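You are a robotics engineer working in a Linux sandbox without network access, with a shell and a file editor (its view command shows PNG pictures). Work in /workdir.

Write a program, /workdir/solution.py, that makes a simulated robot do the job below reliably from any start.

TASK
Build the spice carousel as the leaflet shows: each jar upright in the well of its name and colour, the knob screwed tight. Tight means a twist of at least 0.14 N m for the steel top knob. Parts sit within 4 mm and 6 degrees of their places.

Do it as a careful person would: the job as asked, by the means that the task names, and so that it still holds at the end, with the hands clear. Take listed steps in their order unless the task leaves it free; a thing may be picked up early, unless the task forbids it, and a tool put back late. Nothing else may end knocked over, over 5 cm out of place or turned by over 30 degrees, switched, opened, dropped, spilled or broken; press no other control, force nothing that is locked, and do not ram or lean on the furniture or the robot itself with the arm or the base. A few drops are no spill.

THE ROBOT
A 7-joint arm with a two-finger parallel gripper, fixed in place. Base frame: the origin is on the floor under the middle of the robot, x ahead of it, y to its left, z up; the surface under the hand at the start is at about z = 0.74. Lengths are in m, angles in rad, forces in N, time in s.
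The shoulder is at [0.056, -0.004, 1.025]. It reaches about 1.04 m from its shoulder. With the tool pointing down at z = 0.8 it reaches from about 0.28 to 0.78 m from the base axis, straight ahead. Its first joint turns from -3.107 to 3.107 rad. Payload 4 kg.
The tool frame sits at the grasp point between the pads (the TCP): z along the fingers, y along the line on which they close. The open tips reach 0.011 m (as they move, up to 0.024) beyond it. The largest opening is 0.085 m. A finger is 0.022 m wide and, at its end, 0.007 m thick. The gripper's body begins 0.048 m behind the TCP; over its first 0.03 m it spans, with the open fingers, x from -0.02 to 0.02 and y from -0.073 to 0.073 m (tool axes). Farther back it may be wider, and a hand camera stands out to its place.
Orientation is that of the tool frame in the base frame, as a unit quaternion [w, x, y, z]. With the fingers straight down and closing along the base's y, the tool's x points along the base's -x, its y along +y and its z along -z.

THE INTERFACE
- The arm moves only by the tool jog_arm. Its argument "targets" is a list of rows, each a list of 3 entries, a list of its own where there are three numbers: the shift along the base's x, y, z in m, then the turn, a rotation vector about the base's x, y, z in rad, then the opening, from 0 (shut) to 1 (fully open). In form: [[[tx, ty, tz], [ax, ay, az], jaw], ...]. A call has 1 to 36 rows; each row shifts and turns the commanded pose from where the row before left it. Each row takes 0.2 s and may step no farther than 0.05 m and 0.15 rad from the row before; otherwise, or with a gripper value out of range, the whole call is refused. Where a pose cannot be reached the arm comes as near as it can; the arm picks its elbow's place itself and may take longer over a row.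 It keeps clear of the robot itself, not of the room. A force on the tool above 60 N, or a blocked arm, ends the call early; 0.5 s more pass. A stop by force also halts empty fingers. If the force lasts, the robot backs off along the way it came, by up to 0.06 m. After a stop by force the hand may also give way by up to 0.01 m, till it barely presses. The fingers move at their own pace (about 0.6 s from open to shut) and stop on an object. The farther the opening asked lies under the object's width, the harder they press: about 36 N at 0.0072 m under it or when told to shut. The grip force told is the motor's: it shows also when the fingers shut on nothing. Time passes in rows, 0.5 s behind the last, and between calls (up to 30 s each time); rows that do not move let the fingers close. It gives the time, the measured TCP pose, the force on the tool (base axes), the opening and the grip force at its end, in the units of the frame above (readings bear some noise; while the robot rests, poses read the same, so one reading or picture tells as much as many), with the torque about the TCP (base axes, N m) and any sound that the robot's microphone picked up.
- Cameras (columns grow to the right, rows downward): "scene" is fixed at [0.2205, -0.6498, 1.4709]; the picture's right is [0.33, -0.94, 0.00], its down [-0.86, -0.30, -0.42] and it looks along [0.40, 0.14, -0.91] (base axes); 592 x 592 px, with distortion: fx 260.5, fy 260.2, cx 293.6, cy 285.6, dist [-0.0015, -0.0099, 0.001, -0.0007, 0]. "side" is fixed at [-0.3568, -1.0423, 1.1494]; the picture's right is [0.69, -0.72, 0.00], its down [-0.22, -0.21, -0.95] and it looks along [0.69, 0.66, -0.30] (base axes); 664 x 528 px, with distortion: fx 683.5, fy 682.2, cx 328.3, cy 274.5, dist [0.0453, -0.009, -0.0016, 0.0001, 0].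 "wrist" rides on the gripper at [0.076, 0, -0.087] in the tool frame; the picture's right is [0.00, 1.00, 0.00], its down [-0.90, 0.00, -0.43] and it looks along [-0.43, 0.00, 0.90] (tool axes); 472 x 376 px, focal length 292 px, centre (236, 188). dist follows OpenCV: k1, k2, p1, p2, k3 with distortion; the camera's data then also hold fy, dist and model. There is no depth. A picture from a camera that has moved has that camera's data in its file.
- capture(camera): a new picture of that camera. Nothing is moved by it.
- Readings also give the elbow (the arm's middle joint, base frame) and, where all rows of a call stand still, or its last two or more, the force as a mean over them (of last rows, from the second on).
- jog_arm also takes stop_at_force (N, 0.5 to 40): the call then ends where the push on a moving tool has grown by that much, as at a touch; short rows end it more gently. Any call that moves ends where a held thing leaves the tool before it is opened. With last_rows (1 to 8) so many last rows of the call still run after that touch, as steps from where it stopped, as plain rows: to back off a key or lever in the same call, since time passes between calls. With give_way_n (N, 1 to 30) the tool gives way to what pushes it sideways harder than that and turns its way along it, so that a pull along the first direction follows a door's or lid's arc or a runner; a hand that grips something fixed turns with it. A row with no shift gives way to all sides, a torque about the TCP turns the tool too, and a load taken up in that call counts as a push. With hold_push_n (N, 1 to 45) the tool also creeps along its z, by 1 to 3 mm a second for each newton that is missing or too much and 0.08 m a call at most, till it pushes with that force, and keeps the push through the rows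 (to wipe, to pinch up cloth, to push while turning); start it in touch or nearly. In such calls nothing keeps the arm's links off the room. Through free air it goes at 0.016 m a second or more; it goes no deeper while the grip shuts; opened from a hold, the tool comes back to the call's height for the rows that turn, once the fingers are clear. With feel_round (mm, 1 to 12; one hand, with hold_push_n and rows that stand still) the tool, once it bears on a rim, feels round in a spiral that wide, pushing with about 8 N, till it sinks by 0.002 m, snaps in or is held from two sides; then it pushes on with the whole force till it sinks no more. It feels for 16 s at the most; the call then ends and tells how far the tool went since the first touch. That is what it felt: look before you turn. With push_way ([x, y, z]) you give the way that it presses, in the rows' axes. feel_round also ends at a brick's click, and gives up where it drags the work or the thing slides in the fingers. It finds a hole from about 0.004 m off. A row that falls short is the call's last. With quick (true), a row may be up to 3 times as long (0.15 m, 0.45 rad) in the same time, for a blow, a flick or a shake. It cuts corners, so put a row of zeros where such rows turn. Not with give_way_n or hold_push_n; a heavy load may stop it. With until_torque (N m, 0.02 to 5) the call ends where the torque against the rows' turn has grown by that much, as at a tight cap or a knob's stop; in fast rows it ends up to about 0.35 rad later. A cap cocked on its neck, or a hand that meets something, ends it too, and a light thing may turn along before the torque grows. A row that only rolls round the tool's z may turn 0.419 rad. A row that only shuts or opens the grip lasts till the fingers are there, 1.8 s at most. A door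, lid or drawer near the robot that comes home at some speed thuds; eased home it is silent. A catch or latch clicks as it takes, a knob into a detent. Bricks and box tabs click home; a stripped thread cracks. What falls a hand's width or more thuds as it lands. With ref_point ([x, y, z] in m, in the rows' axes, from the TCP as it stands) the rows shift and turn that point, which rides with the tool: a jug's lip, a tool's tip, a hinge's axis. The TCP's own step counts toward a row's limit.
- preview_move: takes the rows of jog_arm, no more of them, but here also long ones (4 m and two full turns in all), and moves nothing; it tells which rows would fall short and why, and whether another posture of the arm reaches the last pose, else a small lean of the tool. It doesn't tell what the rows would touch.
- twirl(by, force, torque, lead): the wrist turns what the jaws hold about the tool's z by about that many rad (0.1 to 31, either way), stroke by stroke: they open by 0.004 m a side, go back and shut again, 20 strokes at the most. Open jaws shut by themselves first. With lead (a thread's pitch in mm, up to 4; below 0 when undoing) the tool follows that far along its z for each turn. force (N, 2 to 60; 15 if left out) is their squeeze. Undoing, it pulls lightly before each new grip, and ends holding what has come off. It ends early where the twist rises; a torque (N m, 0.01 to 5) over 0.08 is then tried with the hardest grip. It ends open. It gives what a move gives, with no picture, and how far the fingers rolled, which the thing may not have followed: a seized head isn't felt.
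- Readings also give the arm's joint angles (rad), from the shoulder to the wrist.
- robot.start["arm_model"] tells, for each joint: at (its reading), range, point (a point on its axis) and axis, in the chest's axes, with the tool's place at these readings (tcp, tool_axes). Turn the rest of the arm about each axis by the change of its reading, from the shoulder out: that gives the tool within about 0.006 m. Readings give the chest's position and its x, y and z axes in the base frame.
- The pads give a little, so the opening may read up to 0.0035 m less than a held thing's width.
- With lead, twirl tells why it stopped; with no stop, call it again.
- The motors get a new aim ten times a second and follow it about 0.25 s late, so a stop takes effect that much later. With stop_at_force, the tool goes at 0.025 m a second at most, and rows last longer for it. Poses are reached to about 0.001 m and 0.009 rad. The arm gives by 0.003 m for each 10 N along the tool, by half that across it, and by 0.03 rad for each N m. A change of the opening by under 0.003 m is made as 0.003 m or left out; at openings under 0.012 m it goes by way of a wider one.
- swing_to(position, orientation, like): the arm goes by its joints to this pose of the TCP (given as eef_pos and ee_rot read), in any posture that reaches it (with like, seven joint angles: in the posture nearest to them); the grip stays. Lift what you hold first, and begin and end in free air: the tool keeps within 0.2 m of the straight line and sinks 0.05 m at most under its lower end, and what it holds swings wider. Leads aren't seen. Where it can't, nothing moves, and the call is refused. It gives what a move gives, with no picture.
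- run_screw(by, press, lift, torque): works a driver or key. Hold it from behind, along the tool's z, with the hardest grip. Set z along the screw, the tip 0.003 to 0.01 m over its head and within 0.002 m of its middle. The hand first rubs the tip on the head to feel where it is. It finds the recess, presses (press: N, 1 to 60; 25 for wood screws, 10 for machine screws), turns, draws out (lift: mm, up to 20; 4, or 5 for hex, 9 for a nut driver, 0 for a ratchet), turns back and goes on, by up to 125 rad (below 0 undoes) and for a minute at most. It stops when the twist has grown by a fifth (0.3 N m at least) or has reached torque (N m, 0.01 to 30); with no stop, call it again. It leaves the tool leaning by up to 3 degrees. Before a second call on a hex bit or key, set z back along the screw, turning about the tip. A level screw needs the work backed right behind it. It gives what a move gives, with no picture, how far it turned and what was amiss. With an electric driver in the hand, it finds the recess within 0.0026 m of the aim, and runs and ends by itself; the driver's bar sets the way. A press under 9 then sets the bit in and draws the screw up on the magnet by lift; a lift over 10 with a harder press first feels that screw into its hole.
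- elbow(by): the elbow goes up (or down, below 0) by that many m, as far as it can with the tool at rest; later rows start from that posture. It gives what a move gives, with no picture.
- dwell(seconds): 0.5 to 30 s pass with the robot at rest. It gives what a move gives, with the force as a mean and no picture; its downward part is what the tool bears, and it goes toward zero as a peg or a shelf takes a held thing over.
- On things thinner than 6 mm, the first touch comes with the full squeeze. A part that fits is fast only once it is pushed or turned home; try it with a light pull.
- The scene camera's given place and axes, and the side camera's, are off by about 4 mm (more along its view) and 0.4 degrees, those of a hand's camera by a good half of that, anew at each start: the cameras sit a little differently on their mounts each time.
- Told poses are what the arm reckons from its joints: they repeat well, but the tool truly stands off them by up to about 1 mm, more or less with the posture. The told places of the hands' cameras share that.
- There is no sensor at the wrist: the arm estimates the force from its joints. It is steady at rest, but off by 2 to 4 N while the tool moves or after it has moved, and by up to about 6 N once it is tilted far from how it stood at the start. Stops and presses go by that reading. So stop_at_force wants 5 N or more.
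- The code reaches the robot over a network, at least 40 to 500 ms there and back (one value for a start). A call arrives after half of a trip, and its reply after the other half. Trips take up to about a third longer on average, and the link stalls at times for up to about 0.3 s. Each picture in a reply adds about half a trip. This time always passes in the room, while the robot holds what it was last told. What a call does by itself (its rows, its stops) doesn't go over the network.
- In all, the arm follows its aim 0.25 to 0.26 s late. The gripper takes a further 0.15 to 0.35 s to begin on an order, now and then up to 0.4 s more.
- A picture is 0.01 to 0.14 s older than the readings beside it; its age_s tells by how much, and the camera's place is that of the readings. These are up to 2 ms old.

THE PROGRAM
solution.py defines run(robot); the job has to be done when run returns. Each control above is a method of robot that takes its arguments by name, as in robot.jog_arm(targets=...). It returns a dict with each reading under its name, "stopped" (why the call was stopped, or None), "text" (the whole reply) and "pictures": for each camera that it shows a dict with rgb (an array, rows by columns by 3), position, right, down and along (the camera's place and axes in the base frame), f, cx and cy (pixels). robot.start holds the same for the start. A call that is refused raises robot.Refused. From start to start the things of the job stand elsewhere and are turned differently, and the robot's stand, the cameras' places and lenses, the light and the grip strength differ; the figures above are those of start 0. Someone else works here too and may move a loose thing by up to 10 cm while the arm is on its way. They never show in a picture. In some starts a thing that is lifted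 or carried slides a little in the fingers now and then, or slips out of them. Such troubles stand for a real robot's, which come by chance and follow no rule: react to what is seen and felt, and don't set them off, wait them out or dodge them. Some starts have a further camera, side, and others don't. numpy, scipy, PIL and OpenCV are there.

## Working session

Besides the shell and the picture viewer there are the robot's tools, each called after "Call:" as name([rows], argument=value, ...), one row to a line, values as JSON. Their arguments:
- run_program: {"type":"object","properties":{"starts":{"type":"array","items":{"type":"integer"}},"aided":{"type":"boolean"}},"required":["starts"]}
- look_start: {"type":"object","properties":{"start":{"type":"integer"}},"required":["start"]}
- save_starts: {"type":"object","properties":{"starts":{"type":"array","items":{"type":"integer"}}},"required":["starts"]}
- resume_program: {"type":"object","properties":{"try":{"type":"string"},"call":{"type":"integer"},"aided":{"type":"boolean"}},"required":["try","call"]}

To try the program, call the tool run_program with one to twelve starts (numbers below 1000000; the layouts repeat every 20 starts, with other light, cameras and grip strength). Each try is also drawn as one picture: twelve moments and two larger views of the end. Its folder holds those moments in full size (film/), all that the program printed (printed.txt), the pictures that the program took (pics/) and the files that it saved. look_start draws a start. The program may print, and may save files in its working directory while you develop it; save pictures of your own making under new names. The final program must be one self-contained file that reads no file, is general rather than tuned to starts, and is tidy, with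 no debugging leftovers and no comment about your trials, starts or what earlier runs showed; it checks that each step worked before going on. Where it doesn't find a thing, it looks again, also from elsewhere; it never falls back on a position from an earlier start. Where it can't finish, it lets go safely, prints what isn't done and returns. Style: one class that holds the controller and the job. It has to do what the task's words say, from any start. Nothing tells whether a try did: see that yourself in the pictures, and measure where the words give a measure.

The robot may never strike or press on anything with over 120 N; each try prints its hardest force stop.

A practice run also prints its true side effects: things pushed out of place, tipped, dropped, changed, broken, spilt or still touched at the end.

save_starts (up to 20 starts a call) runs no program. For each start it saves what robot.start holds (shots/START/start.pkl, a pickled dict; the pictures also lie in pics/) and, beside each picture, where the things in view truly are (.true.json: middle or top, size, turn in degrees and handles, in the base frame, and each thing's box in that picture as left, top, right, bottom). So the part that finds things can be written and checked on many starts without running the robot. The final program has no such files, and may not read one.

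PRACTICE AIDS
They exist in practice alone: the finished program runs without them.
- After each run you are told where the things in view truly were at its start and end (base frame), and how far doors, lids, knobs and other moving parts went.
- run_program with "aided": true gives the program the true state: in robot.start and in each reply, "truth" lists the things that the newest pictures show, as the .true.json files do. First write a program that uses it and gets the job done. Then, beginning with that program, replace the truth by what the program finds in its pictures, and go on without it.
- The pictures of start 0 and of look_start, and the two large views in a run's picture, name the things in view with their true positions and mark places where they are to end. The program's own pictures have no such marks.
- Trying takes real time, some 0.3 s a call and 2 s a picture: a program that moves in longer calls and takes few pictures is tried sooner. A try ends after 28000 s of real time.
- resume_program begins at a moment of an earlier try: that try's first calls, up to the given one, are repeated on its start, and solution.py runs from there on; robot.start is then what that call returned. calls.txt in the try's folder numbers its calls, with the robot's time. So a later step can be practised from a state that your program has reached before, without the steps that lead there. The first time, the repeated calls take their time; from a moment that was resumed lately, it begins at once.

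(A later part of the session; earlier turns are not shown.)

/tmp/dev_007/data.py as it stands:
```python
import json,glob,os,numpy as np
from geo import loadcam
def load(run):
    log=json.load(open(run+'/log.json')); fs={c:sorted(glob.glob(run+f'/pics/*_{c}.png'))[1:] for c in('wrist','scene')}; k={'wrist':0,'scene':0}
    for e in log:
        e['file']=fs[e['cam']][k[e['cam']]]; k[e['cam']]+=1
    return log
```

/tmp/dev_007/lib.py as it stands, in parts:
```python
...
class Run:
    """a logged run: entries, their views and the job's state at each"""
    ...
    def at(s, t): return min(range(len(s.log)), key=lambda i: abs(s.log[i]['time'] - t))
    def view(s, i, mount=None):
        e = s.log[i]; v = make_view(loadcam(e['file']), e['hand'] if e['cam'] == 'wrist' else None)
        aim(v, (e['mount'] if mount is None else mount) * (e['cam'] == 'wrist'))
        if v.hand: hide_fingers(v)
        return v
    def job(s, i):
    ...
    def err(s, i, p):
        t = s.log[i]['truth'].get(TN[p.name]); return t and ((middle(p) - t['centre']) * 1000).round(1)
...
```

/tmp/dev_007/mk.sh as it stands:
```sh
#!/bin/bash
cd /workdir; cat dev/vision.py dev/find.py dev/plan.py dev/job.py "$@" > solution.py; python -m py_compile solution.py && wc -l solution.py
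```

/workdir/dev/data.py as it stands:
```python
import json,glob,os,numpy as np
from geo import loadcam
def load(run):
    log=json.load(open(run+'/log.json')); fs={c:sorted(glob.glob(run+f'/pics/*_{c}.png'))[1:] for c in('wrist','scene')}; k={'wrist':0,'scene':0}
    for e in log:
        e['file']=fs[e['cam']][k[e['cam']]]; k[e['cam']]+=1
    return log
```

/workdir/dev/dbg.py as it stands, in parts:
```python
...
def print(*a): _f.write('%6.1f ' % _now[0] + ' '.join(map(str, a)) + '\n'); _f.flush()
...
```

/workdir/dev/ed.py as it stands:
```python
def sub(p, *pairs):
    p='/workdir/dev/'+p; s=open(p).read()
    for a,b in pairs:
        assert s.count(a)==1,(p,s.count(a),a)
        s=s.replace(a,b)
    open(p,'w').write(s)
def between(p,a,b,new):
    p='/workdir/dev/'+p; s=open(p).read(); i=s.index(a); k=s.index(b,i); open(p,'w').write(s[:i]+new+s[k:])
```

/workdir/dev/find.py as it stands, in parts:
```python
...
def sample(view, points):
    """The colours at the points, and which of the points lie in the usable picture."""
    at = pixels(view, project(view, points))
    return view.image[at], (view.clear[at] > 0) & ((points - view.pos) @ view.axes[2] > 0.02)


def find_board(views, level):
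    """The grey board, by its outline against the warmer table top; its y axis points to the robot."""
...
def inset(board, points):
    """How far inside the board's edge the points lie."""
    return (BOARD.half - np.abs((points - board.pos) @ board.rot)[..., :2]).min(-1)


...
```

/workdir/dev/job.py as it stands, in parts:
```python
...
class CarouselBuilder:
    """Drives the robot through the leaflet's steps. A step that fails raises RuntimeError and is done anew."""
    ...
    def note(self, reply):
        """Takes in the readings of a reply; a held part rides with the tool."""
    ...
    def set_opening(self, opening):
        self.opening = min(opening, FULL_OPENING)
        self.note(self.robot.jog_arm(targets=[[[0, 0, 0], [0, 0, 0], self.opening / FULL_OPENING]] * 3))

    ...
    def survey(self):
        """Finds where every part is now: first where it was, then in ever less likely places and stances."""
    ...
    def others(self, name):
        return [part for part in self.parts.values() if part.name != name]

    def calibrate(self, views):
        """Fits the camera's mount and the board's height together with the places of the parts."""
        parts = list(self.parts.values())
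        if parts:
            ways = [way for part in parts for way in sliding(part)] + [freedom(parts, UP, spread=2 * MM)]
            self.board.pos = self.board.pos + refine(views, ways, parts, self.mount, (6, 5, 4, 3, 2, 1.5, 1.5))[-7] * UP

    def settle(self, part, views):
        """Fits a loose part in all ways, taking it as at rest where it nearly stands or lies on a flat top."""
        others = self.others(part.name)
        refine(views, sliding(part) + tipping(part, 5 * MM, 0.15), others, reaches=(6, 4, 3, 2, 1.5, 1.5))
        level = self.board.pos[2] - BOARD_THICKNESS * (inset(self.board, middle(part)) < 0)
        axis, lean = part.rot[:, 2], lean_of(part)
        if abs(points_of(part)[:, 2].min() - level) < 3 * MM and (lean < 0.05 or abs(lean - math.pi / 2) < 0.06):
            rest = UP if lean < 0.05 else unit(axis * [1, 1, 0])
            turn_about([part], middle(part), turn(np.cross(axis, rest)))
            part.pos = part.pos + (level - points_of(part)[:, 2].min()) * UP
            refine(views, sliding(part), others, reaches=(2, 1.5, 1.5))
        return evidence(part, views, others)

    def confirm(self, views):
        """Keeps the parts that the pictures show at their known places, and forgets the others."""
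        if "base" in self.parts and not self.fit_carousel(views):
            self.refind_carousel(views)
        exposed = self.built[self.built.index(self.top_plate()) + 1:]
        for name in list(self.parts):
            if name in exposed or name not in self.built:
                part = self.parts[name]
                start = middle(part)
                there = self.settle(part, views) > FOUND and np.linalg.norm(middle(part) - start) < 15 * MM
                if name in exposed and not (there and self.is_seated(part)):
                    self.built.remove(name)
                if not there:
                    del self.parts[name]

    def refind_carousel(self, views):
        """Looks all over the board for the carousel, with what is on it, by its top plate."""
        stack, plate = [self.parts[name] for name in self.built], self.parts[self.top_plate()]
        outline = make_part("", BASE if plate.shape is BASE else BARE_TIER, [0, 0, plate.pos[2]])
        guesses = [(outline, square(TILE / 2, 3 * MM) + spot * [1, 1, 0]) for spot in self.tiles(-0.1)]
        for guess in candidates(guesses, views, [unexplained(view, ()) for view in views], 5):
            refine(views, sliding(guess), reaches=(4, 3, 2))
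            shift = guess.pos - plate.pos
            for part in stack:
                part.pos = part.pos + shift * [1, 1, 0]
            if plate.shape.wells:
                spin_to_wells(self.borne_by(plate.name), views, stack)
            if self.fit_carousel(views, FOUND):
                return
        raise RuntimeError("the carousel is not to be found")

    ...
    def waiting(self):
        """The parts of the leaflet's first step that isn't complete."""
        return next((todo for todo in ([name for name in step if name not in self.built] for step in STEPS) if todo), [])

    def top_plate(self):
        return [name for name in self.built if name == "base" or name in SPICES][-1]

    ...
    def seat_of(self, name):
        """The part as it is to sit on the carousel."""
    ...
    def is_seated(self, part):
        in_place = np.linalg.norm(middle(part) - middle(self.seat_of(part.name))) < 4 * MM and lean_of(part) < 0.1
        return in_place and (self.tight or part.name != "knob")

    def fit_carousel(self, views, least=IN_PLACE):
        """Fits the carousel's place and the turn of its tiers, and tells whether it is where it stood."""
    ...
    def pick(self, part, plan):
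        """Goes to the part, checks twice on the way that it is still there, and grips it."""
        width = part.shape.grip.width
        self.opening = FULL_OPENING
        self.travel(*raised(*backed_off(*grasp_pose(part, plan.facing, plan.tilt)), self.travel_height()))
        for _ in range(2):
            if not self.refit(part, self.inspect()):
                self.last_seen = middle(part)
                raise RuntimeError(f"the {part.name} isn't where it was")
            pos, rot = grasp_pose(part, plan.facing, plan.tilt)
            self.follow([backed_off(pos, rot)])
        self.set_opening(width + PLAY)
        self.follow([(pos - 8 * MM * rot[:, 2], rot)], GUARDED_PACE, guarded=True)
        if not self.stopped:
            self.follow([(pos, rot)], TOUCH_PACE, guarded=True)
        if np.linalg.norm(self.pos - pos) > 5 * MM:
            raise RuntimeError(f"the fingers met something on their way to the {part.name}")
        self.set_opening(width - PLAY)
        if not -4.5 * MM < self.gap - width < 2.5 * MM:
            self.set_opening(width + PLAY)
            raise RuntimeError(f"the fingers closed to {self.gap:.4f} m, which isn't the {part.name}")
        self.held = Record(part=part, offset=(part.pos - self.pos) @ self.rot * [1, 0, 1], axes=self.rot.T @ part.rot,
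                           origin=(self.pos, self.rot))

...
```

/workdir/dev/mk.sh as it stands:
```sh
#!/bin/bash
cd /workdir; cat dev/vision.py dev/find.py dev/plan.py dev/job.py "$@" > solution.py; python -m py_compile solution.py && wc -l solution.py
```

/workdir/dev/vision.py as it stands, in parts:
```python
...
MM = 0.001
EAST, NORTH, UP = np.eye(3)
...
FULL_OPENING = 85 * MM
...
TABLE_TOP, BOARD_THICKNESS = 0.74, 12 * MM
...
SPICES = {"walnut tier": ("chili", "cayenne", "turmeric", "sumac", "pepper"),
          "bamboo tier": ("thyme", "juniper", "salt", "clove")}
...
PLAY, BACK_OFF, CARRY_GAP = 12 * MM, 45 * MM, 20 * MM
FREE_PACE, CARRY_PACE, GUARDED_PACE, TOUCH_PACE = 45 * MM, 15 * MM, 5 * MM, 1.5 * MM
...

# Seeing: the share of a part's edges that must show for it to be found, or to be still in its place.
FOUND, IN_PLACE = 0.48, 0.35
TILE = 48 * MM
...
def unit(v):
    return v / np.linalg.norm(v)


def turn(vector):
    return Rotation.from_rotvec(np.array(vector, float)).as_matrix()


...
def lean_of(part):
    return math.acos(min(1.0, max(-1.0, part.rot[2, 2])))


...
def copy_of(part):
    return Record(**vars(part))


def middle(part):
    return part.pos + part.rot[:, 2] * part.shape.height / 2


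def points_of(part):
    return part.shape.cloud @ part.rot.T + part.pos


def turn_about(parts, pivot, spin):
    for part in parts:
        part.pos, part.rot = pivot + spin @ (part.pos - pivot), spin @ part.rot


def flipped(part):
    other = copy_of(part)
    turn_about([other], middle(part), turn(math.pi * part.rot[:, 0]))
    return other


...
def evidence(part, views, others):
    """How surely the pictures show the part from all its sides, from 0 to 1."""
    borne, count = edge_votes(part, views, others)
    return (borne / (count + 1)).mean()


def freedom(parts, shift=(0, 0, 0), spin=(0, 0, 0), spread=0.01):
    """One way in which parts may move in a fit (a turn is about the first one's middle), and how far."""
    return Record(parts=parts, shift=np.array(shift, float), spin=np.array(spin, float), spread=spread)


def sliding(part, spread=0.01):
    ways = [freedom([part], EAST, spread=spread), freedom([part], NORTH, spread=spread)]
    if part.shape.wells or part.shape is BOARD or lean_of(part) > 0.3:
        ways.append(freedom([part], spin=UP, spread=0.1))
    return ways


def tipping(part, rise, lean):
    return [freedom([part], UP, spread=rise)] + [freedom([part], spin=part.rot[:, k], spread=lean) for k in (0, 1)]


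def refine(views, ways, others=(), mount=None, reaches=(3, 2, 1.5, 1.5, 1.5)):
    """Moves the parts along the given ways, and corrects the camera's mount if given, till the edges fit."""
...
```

```bash
cd /workdir; cat > dev/b1.py <<'EOF'
from lib import *
R=Run('008_start30')
for i,e in enumerate(R.log[:26]):
    t=e['truth'].get('steel bearing'); print(i,round(e['time'],1),e['cam'],e['where'][-3:-1],t and (t['centre'],t['tilt']), e['hand'][0].round(3))
EOF
python3 dev/b1.py; sed -n 1,8p runs/008_start30/calls.txt; awk '$2>70 && $2<90' runs/008_start30/calls.txt | head -20; ls runs/008_start30 runs/008_start30/film; cat runs/008_start30/printed.txt | head
```

```text
0 0.0 scene ['survey', 'first_overview'] ([0.428, -0.258, 0.756], 0) [ 0.478 -0.257  1.022]
1 6.1 wrist ['overview', 'tour'] ([0.428, -0.258, 0.756], 0) [ 0.636 -0.06   1.001]
2 7.8 wrist ['overview', 'tour'] ([0.428, -0.258, 0.756], 0) [ 0.526 -0.176  1.001]
3 9.8 wrist ['overview', 'tour'] ([0.428, -0.258, 0.756], 0) [ 0.417 -0.292  1.001]
4 11.8 wrist ['overview', 'tour'] ([0.428, -0.258, 0.756], 0) [ 0.306 -0.409  1.001]
5 13.5 wrist ['overview', 'tour'] ([0.428, -0.258, 0.756], 0) [ 0.196 -0.524  1.   ]
6 15.1 wrist ['overview', 'tour'] ([0.428, -0.258, 0.756], 0) [ 0.087 -0.64   1.001]
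7 26.6 wrist ['first_overview', 'tour'] ([0.428, -0.258, 0.756], 0) [ 0.402 -0.414  0.985]
8 34.8 wrist ['first_overview', 'tour'] ([0.428, -0.258, 0.756], 0) [ 0.49  -0.235  0.985]
9 37.8 wrist ['first_overview', 'tour'] ([0.428, -0.258, 0.756], 0) [ 0.436 -0.423  0.985]
10 40.6 wrist ['first_overview', 'tour'] ([0.428, -0.258, 0.756], 0) [ 0.247 -0.453  0.986]
11 49.7 wrist ['first_overview', 'tour'] ([0.428, -0.258, 0.756], 0) [ 0.433 -0.388  0.984]
12 73.6 wrist ['pick', 'inspect'] ([0.428, -0.258, 0.756], 0) [ 0.462 -0.229  0.948]
13 75.2 wrist ['pick', 'inspect'] ([0.428, -0.258, 0.756], 0) [ 0.46  -0.231  0.806]
14 97.1 wrist ['overview', 'tour'] ([0.49, -0.188, 0.756], 0) [ 0.641 -0.061  1.003]
15 99.1 wrist ['overview', 'tour'] ([0.49, -0.188, 0.756], 0) [ 0.53  -0.176  1.003]
16 101.2 wrist ['overview', 'tour'] ([0.49, -0.188, 0.756], 0) [ 0.419 -0.292  1.003]
17 102.8 wrist ['overview', 'tour'] ([0.49, -0.188, 0.756], 0) [ 0.408 -0.392  1.002]
18 104.4 wrist ['overview', 'tour'] ([0.49, -0.188, 0.756], 0) [ 0.308 -0.407  1.002]
19 106.1 wrist ['overview', 'tour'] ([0.49, -0.188, 0.756], 0) [ 0.197 -0.522  1.002]
20 108.2 wrist ['overview', 'tour'] ([0.49, -0.188, 0.756], 0) [ 0.086 -0.637  1.002]
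21 116.5 wrist ['pick', 'inspect'] ([0.49, -0.188, 0.756], 0) [ 0.483 -0.23   0.949]
22 118.1 wrist ['pick', 'inspect'] ([0.49, -0.188, 0.756], 0) [ 0.483 -0.23   0.806]
23 127.7 wrist ['carry', 'inspect'] ([0.49, -0.188, 0.777], 0) [ 0.489 -0.197  0.797]
24 134.3 wrist ['carry', 'inspect'] ([0.462, -0.38, 0.93], 0) [ 0.456 -0.387  0.95 ]
25 136.4 wrist ['seat', 'inspect'] ([0.452, -0.434, 0.93], 0) [ 0.446 -0.441  0.95 ]
1 0.1 s capture
2 6.1 s jog_arm
3 6.2 s capture
4 7.8 s jog_arm
5 7.8 s capture
6 9.8 s jog_arm
7 9.9 s capture
8 11.8 s jog_arm
26 72.9 s jog_arm
27 73.6 s jog_arm
28 73.7 s capture
29 75.2 s jog_arm
30 75.2 s capture
31 76.2 s jog_arm
32 77.9 s jog_arm
33 80.1 s jog_arm
34 81.8 s jog_arm
35 83.4 s jog_arm
36 84.9 s jog_arm
37 86.5 s jog_arm
38 88.0 s jog_arm
runs/008_start30:
calls.txt
film
film.png
log.pkl
out.txt
pics
printed.txt
solution.py

runs/008_start30/film:
00_0s.png
01_27s.png
02_73s.png
03_101s.png
04_134s.png
05_175s.png
06_237s.png
07_301s.png
08_374s.png
09_468s.png
10_583s.png
11_812s.png
```

```bash
cd /workdir; cat > dev/b2.py <<'EOF'
from lib import *
for s in (24,25,26,28,29,30,31,32):
    R=Run(f'008_start{s}')
    n=len(R.log); idx=[i for i in range(n-7,n) if 'overview' in R.log[i]['where']]
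    j=R.job(idx[-1]); V=[R.view(i) for i in idx]; j.fit_carousel(V); out=[]
    for name in ('thyme','juniper','salt','clove','knob'):
        p=j.parts[name]; a=evidence(p,V,j.others(name)); t=copy_of(p); b=j.settle(t,V)
        out.append('%s %.2f>%.2f d%.1f l%.0f'%(name[:4],a,b,np.linalg.norm(middle(t)-middle(p))*1000,math.degrees(lean_of(t))))
    print(s,len(idx),' | '.join(out))
EOF
python3 dev/b2.py
```

```text
24 7 thym 0.84>0.86 d0.5 l1 | juni 0.83>0.83 d0.2 l0 | salt 0.48>0.65 d3.3 l4 | clov 0.40>0.79 d1.6 l1 | knob 0.69>0.76 d1.0 l0
25 7 thym 0.54>0.89 d0.9 l1 | juni 0.57>0.84 d1.2 l0 | salt 0.62>0.67 d2.4 l0 | clov 0.77>0.83 d0.3 l0 | knob 0.71>0.78 d0.5 l0
26 7 thym 0.79>0.82 d0.4 l0 | juni 0.81>0.83 d0.2 l0 | salt 0.51>0.57 d1.4 l1 | clov 0.64>0.76 d0.6 l0 | knob 0.77>0.78 d0.3 l0
28 7 thym 0.52>0.88 d1.3 l1 | juni 0.82>0.86 d0.4 l0 | salt 0.52>0.68 d1.3 l1 | clov 0.57>0.85 d1.1 l0 | knob 0.76>0.82 d0.7 l0
29 7 thym 0.59>0.86 d3.5 l0 | juni 0.59>0.86 d2.7 l1 | salt 0.41>0.64 d4.0 l0 | clov 0.57>0.79 d2.9 l1 | knob 0.52>0.79 d3.0 l0
30 7 thym 0.66>0.87 d0.8 l1 | juni 0.75>0.84 d0.5 l0 | salt 0.49>0.66 d2.0 l2 | clov 0.77>0.82 d0.6 l0 | knob 0.77>0.78 d0.2 l0
31 7 thym 0.51>0.89 d1.1 l1 | juni 0.59>0.81 d1.0 l0 | salt 0.54>0.70 d2.0 l1 | clov 0.69>0.78 d0.6 l0 | knob 0.72>0.78 d0.3 l0
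32 7 thym 0.56>0.78 d0.9 l1 | juni 0.77>0.82 d0.4 l0 | salt 0.79>0.79 d0.1 l0 | clov 0.66>0.82 d0.4 l1 | knob 0.64>0.67 d0.3 l0
```

```bash
cd /workdir; cat > dev/b2.py <<'EOF'
from lib import *
for s in (24,25,26,28,29,30,31,32):
    R=Run(f'008_start{s}')
    n=len(R.log); idx=[i for i in range(n-7,n) if 'overview' in R.log[i]['where']]
    j=R.job(idx[-1]); V=[R.view(i) for i in idx]; j.fit_carousel(V); out=[]
    for name in ('thyme','juniper','salt','clove','knob'):
        p=j.parts[name]; u=copy_of(p); refine(V,sliding(u,2*MM),j.others(name),reaches=(3,2,1.5)); a=evidence(u,V,j.others(name)); t=copy_of(p); b=j.settle(t,V)
        out.append('%s %.2f d%.1f>%.2f d%.1f l%.0f'%(name[:4],a,np.linalg.norm(middle(u)-middle(p))*1000,b,np.linalg.norm(middle(t)-middle(p))*1000,math.degrees(lean_of(t))))
    print(s,len(idx),' | '.join(out))
EOF
python3 dev/b2.py
```

```text
24 7 thym 0.84 d0.3>0.86 d0.5 l1 | juni 0.84 d0.1>0.83 d0.2 l0 | salt 0.61 d0.8>0.65 d3.3 l4 | clov 0.76 d1.6>0.79 d1.6 l1 | knob 0.73 d0.3>0.76 d1.0 l0
25 7 thym 0.88 d1.3>0.89 d0.9 l1 | juni 0.83 d1.3>0.84 d1.2 l0 | salt 0.64 d0.2>0.67 d2.4 l0 | clov 0.84 d0.3>0.83 d0.3 l0 | knob 0.77 d0.3>0.78 d0.5 l0
26 7 thym 0.81 d0.4>0.82 d0.4 l0 | juni 0.81 d0.1>0.83 d0.2 l0 | salt 0.53 d0.4>0.57 d1.4 l1 | clov 0.76 d0.6>0.76 d0.6 l0 | knob 0.78 d0.2>0.78 d0.3 l0
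28 7 thym 0.85 d1.3>0.88 d1.3 l1 | juni 0.83 d0.2>0.86 d0.4 l0 | salt 0.68 d0.7>0.68 d1.3 l1 | clov 0.84 d1.0>0.85 d1.1 l0 | knob 0.80 d0.3>0.82 d0.7 l0
29 7 thym 0.60 d0.5>0.86 d3.5 l0 | juni 0.58 d1.1>0.86 d2.7 l1 | salt 0.55 d0.9>0.64 d4.0 l0 | clov 0.56 d0.5>0.79 d2.9 l1 | knob 0.53 d0.3>0.79 d3.0 l0
30 7 thym 0.82 d0.7>0.87 d0.8 l1 | juni 0.83 d0.5>0.84 d0.5 l0 | salt 0.61 d0.7>0.66 d2.0 l2 | clov 0.79 d0.3>0.82 d0.6 l0 | knob 0.78 d0.2>0.78 d0.2 l0
31 7 thym 0.86 d1.3>0.89 d1.1 l1 | juni 0.82 d1.0>0.81 d1.0 l0 | salt 0.67 d0.6>0.70 d2.0 l1 | clov 0.77 d0.5>0.78 d0.6 l0 | knob 0.78 d0.4>0.78 d0.3 l0
32 7 thym 0.76 d1.0>0.78 d0.9 l1 | juni 0.82 d0.2>0.82 d0.4 l0 | salt 0.78 d0.1>0.79 d0.1 l0 | clov 0.82 d0.7>0.82 d0.4 l1 | knob 0.68 d0.4>0.67 d0.3 l0
```

```bash
cd /workdir; cat > dev/b3.py <<'EOF'
from lib import *
for s,t in ((26,367),(26,518),(29,593)):
    R=Run(f'008_start{s}'); n=R.at(t)+1
    idx=[i for i in range(n-7,n) if 'overview' in R.log[i]['where']]
    j=R.job(idx[-1]); V=[R.view(i) for i in idx]; j.fit_carousel(V); out=[]
    for name in j.waiting()+(['knob'] if 'bamboo tier' in j.built else []):
        p=j.seat_of(name); u=copy_of(p); refine(V,sliding(u,2*MM),j.others(name),reaches=(3,2,1.5)); a=evidence(u,V,j.others(name)); t=copy_of(p); b=j.settle(t,V)
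        out.append('%s %.2f d%.1f>%.2f d%.1f l%.0f'%(name[:4],a,np.linalg.norm(middle(u)-middle(p))*1000,b,np.linalg.norm(middle(t)-middle(p))*1000,math.degrees(lean_of(t))))
    print(s,len(idx),' | '.join(out))
EOF
python3 dev/b3.py; cat dev/a4.py
```

```text
26 7 suma 0.20 d0.4>0.25 d3.5 l2
26 7 thym 0.20 d0.4>0.27 d4.4 l4 | juni 0.27 d0.2>0.31 d1.5 l1 | salt 0.24 d1.1>0.29 d1.3 l2 | clov 0.23 d0.2>0.29 d1.6 l5 | knob 0.15 d1.1>0.22 d2.8 l2
29 7 bamb 0.14 d0.6>0.15 d1.8 l1
from lib import *
rows=[]
for rn in ('007_start3','007_start16'):
    R=Run(rn)
    for i,e in enumerate(R.log):
        if e['cam']!='wrist' or 'tour' in e['where'] or e['time']>(600 if rn.endswith('3') else 815): continue
        j=R.job(i); v=R.view(i)
        for n,p in j.parts.items():
            if n==e['held'] or (n in j.built and n!=j.top_plate()): continue
            er=R.err(i,p)
            sh,c=support(p,[v],j.others(n))
            if c<15: continue
            q=copy_of(p); refine([v],sliding(q,1.5*MM),j.others(n),reaches=(2.5,1.5)); sh2,_=support(q,[v],j.others(n))
            rows.append((sh,sh2,c,rn,i,n,e['where'][-2:],np.abs(er).max(),np.linalg.norm(p.pos-v.pos)))
rows.sort(key=lambda r:r[1]); print(len(rows))
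for r in rows[:26]: print('%.2f %.2f %4d'%r[:3],*r[3:7],'err %.0f dist %.2f'%r[7:])
print(np.percentile([r[0] for r in rows],[1,2,5,10,50]),np.percentile([r[1] for r in rows],[1,2,5,10,50]))
```

```bash
cd /workdir/dev; python3 - <<'EOF'
from ed import *
between('job.py','    def calibrate(self, views):','    def refind_carousel','''    def calibrate(self, views):
        """Fits the camera's mount and the board's height together with the places of the parts that stand on it."""
        parts = [part for part in self.parts.values() if lean_of(part) < 0.1 and part.pos[2] < self.board.pos[2] + 8 * MM]
        for part in parts:
            put_at_rest(part, UP, self.board.pos[2])
        if parts:
            ways = [way for part in parts for way in sliding(part)] + [freedom(parts, UP, spread=2 * MM)]
            self.board.pos = self.board.pos + refine(views, ways, parts, self.mount, (6, 5, 4, 3, 2, 1.5, 1.5))[-7] * UP

    def settle(self, part, views):
        """Fits a loose part in all ways, taking it as at rest where it nearly stands or lies on a flat top."""
        others = self.others(part.name)
        refine(views, sliding(part) + tipping(part, 5 * MM, 0.15), others, reaches=(6, 4, 3, 2, 1.5, 1.5))
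        level, lean = self.board.pos[2] - BOARD_THICKNESS * (inset(self.board, middle(part)) < 0), lean_of(part)
        if abs(points_of(part)[:, 2].min() - level) < 3 * MM and (lean < 0.05 or abs(lean - math.pi / 2) < 0.06):
            put_at_rest(part, UP if lean < 0.05 else unit(part.rot[:, 2] * [1, 1, 0]), level)
            refine(views, sliding(part), others, reaches=(2, 1.5, 1.5))
        return evidence(part, views, others)

    def is_there(self, part, views):
        """Whether the pictures show the part about where it was; it counts as tipped or lifted only if that is plain."""
        others, freed = self.others(part.name), copy_of(part)
        refine(views, sliding(part, 2 * MM), others, reaches=(3, 2, 1.5))
        share = evidence(part, views, others)
        if self.settle(freed, views) > max(share + 0.1, FOUND) and np.linalg.norm(middle(freed) - middle(part)) < 0.015:
            part.pos, part.rot = freed.pos, freed.rot
            return True
        return share > STILL_THERE

    def confirm(self, views):
        """Keeps the parts that the pictures show at their known places, and forgets the others."""
        if "base" in self.parts and not self.fit_carousel(views):
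            self.refind_carousel(views)
        exposed = self.built[self.built.index(self.top_plate()) + 1:]
        for name in list(self.parts):
            if name in exposed or name not in self.built:
                there = self.is_there(self.parts[name], views)
                if name in exposed and not (there and self.is_seated(self.parts[name])):
                    self.built.remove(name)
                if not there:
                    del self.parts[name]

''')
sub('job.py',('''            self.set_opening(width + PLAY)
            raise RuntimeError(f"the fingers closed to {self.gap:.4f} m, which isn't the {part.name}")''','''            self.set_opening(width + PLAY)
            raise RuntimeError(f"the fingers didn't close on the {part.name}")'''))
sub('vision.py',('''# Seeing: the share of a part's edges that must show for it to be found, or to be still in its place.
FOUND, IN_PLACE = 0.48, 0.35''','''# Seeing: the share of a part's edges that must show for it to be found, to be seen again, or not to count as gone.
FOUND, STILL_THERE, IN_PLACE = 0.48, 0.42, 0.35'''),
('''def flipped(part):''','''def put_at_rest(part, axis, level):
    """Turns the part's axis to the given one and sets its lowest point on the level."""
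    turn_about([part], middle(part), turn(np.cross(part.rot[:, 2], axis)))
    part.pos = part.pos + (level - points_of(part)[:, 2].min()) * UP


def flipped(part):'''))
EOF
cd ..; cat > dev/a9.py <<'EOF'
from lib import *
def first(R):
    """replays the first survey of a run"""
    j=R.job(0); j.parts={}; j.board=None; j.mount[:]=0
    idx=[i for i,e in enumerate(R.log[:14]) if 'tour' in e['where'] and len(e['built'])==1 and e['time']<R.log[1]['time']+80 and not e['mount'].any()]
    q=[[R.view(i) for i in idx[:6]],[R.view(i) for i in idx[6:]]]
    j.locate_board=lambda: find_board([R.view(0)],TABLE_TOP+BOARD_THICKNESS)[0]
    allv=q[0]+q[1]
    j.tour=lambda st: q.pop(0)
    t=time.time(); j.survey()
    print(R.d[-12:],len(idx),'%.0fs'%(time.time()-t),(j.mount*1000).round(1),'level %.4f'%j.board.pos[2],'dz',[round(1000*(p.pos[2]-j.board.pos[2]),1) for p in j.parts.values() if abs(p.pos[2]-j.board.pos[2])>1e-4],' '.join('%s %.2f %.1f'%(n[:4],evidence(p,allv,j.others(n)),np.abs(R.err(idx[-1],p)[:2]).max()) for n,p in j.parts.items()),flush=True)
if __name__=='__main__':
    for rn in sys.argv[1:]: first(Run(rn))
EOF
export OMP_NUM_THREADS=1 OPENBLAS_NUM_THREADS=1; (python3 dev/a9.py 008_start29 008_start24 008_start25 008_start26 &  python3 dev/a9.py 008_start28 008_start30 008_start31 008_start32; wait)
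```

```text
/008_start28 11 26s [-0.1  0.  -1.8  2.2 -0.2 -1.4] level 0.7533 dz [np.float64(-0.3), np.float64(-0.3)] base 0.88 0.2 bamb 0.78 0.2 waln 0.76 0.6 spac 0.89 0.4 chil 0.88 0.3 clov 0.88 0.0 suma 0.88 0.1 caye 0.84 0.1 pepp 0.84 0.3 thym 0.82 0.6 juni 0.83 1.0 knob 0.76 0.4 bear 0.76 0.2 turm 0.80 0.1 salt 0.76 0.7
/008_start29 11 26s [-1.  -1.7 -3.8 -2.   3.  -1.9] level 0.7535 dz [np.float64(-0.3), np.float64(-0.3)] base 0.88 0.4 bamb 0.77 0.7 waln 0.75 0.7 chil 0.89 0.7 suma 0.88 0.7 spac 0.88 0.8 pepp 0.86 0.8 clov 0.86 0.6 caye 0.83 1.0 thym 0.81 0.5 juni 0.84 0.6 knob 0.74 0.9 bear 0.71 0.4 turm 0.74 0.9 salt 0.73 0.9
/008_start30 11 24s [ 1.  -1.8 -2.  -1.   0.9 -3.3] level 0.7536 dz [np.float64(-0.3), np.float64(-0.3)] base 0.86 0.4 waln 0.74 0.9 bamb 0.74 1.5 chil 0.86 0.9 pepp 0.85 0.6 spac 0.85 0.2 clov 0.84 0.5 thym 0.83 0.8 suma 0.83 0.6 caye 0.82 0.4 bear 0.76 0.4 juni 0.81 0.8 knob 0.74 0.2 turm 0.69 0.2 salt 0.64 1.7
/008_start24 11 24s [ 2.   3.6  4.  -0.  -0.6 -3.8] level 0.7534 dz [np.float64(-0.3), np.float64(-0.3)] base 0.85 0.8 bamb 0.73 0.7 waln 0.72 0.6 chil 0.88 0.2 caye 0.84 0.9 clov 0.84 0.7 spac 0.83 0.9 pepp 0.83 0.5 thym 0.81 0.5 suma 0.80 0.4 juni 0.82 0.9 turm 0.78 1.1 bear 0.68 0.7 knob 0.68 0.4 salt 0.73 0.9
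/008_start31 11 25s [ 2.3  0.6  2.5  1.9 -4.1  0.3] level 0.7536 dz [np.float64(-0.3), np.float64(-0.3)] base 0.85 0.1 bamb 0.76 0.4 waln 0.76 0.6 spac 0.87 0.5 clov 0.86 0.2 chil 0.84 0.5 suma 0.82 0.4 caye 0.79 0.1 thym 0.78 0.1 pepp 0.78 0.7 juni 0.83 0.4 knob 0.75 0.6 turm 0.81 0.8 bear 0.74 0.3 salt 0.72 1.0
/008_start25 11 25s [ 0.1 -2.5 -0.4  1.6  1.4  1.6] level 0.7532 dz [np.float64(-0.3), np.float64(-0.3)] base 0.89 0.5 bamb 0.82 0.6 waln 0.80 0.9 spac 0.89 0.5 chil 0.87 0.7 caye 0.86 0.4 clov 0.85 0.3 pepp 0.84 0.9 thym 0.83 0.1 knob 0.81 0.2 salt 0.83 0.2 suma 0.84 0.5 juni 0.84 0.6 bear 0.75 0.5 turm 0.82 0.2
/008_start32 11 25s [2.5 0.7 0.1 4.4 1.3 1.4] level 0.7536 dz [np.float64(-0.3), np.float64(-0.3)] base 0.82 0.6 bamb 0.74 0.6 waln 0.73 0.0 spac 0.86 0.6 chil 0.82 0.1 clov 0.82 0.3 suma 0.79 0.6 caye 0.78 0.3 thym 0.76 0.5 pepp 0.76 0.1 bear 0.75 0.6 juni 0.81 0.7 knob 0.73 0.2 turm 0.81 0.7 salt 0.70 0.9
/008_start26 11 26s [-2.   0.7 -3.6  1.4  1.9 -1. ] level 0.7540 dz [np.float64(-0.3), np.float64(-0.3)] base 0.83 1.0 bamb 0.71 0.8 waln 0.68 0.3 chil 0.86 1.2 pepp 0.82 0.9 spac 0.83 0.8 caye 0.81 1.0 clov 0.81 1.0 suma 0.84 1.1 thym 0.79 1.0 juni 0.78 0.6 bear 0.72 0.9 turm 0.75 0.9 knob 0.68 0.8 salt 0.68 0.2
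```

```bash
cd /workdir; cat > dev/inj.py <<'EOF'


# ======== development only: the program lets go of parts in mid-carry to practise its recovery
import random as _rnd
_PLAN = {}
_follow = CarouselBuilder.follow
def _drop(s):
    print('  INJECT drop', s.held.part.name, 'at', s.held.part.pos.round(3), 'post', s.parts['base'].pos.round(3))
    w = s.held.part.shape.grip.width
    s.robot.jog_arm(targets=[[[0, 0, 0], [0, 0, 0], (w + 0.006) / FULL_OPENING]] * 3)
    s.note(s.robot.jog_arm(targets=[[[0, 0, 0], [0, 0, 0], s.opening / FULL_OPENING]] * 3))
def _f2(s, poses, pace=FREE_PACE, guarded=False):
    fr = _sys._getframe(1)
    if s.held and fr.f_code.co_name == 'carry' and 'to_the_top' in fr.f_locals and s.held.part.name in _PLAN and fr.f_back.f_code.co_name == 'install':
        leg, share = _PLAN[s.held.part.name]
        if leg == fr.f_locals['to_the_top']:
            del _PLAN[s.held.part.name]
            n = len(poses) if leg else max(1, round(share * len(poses)))
            part = list(poses[:n])
            if leg and n > 1: part[-1] = (part[-2][0] + share * (part[-1][0] - part[-2][0]), part[-1][1])
            _follow(s, part, pace); _drop(s); print('  INJECT still held'); poses = poses[n - 1:]
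    return _follow(s, poses, pace, guarded)
import sys as _sys
CarouselBuilder.follow = _f2
_run = run
def run(robot):
    r = _rnd.Random(int(np.asarray(robot.start['pictures']['wrist']['rgb']).sum()))
    pool = ['bearing', 'walnut tier', r.choice(SPICES['walnut tier']), 'spacer', 'bamboo tier', *r.sample(SPICES['bamboo tier'], 2), 'knob']
    for n in r.sample(pool, 3): _PLAN[n] = (r.random() < 0.4, round(r.uniform(0.25, 1.0), 2))
    print('INJECTIONS', _PLAN); _run(robot)
EOF
dev/mk.sh dev/dbg.py dev/inj.py
```

```text
1425 solution.py
```

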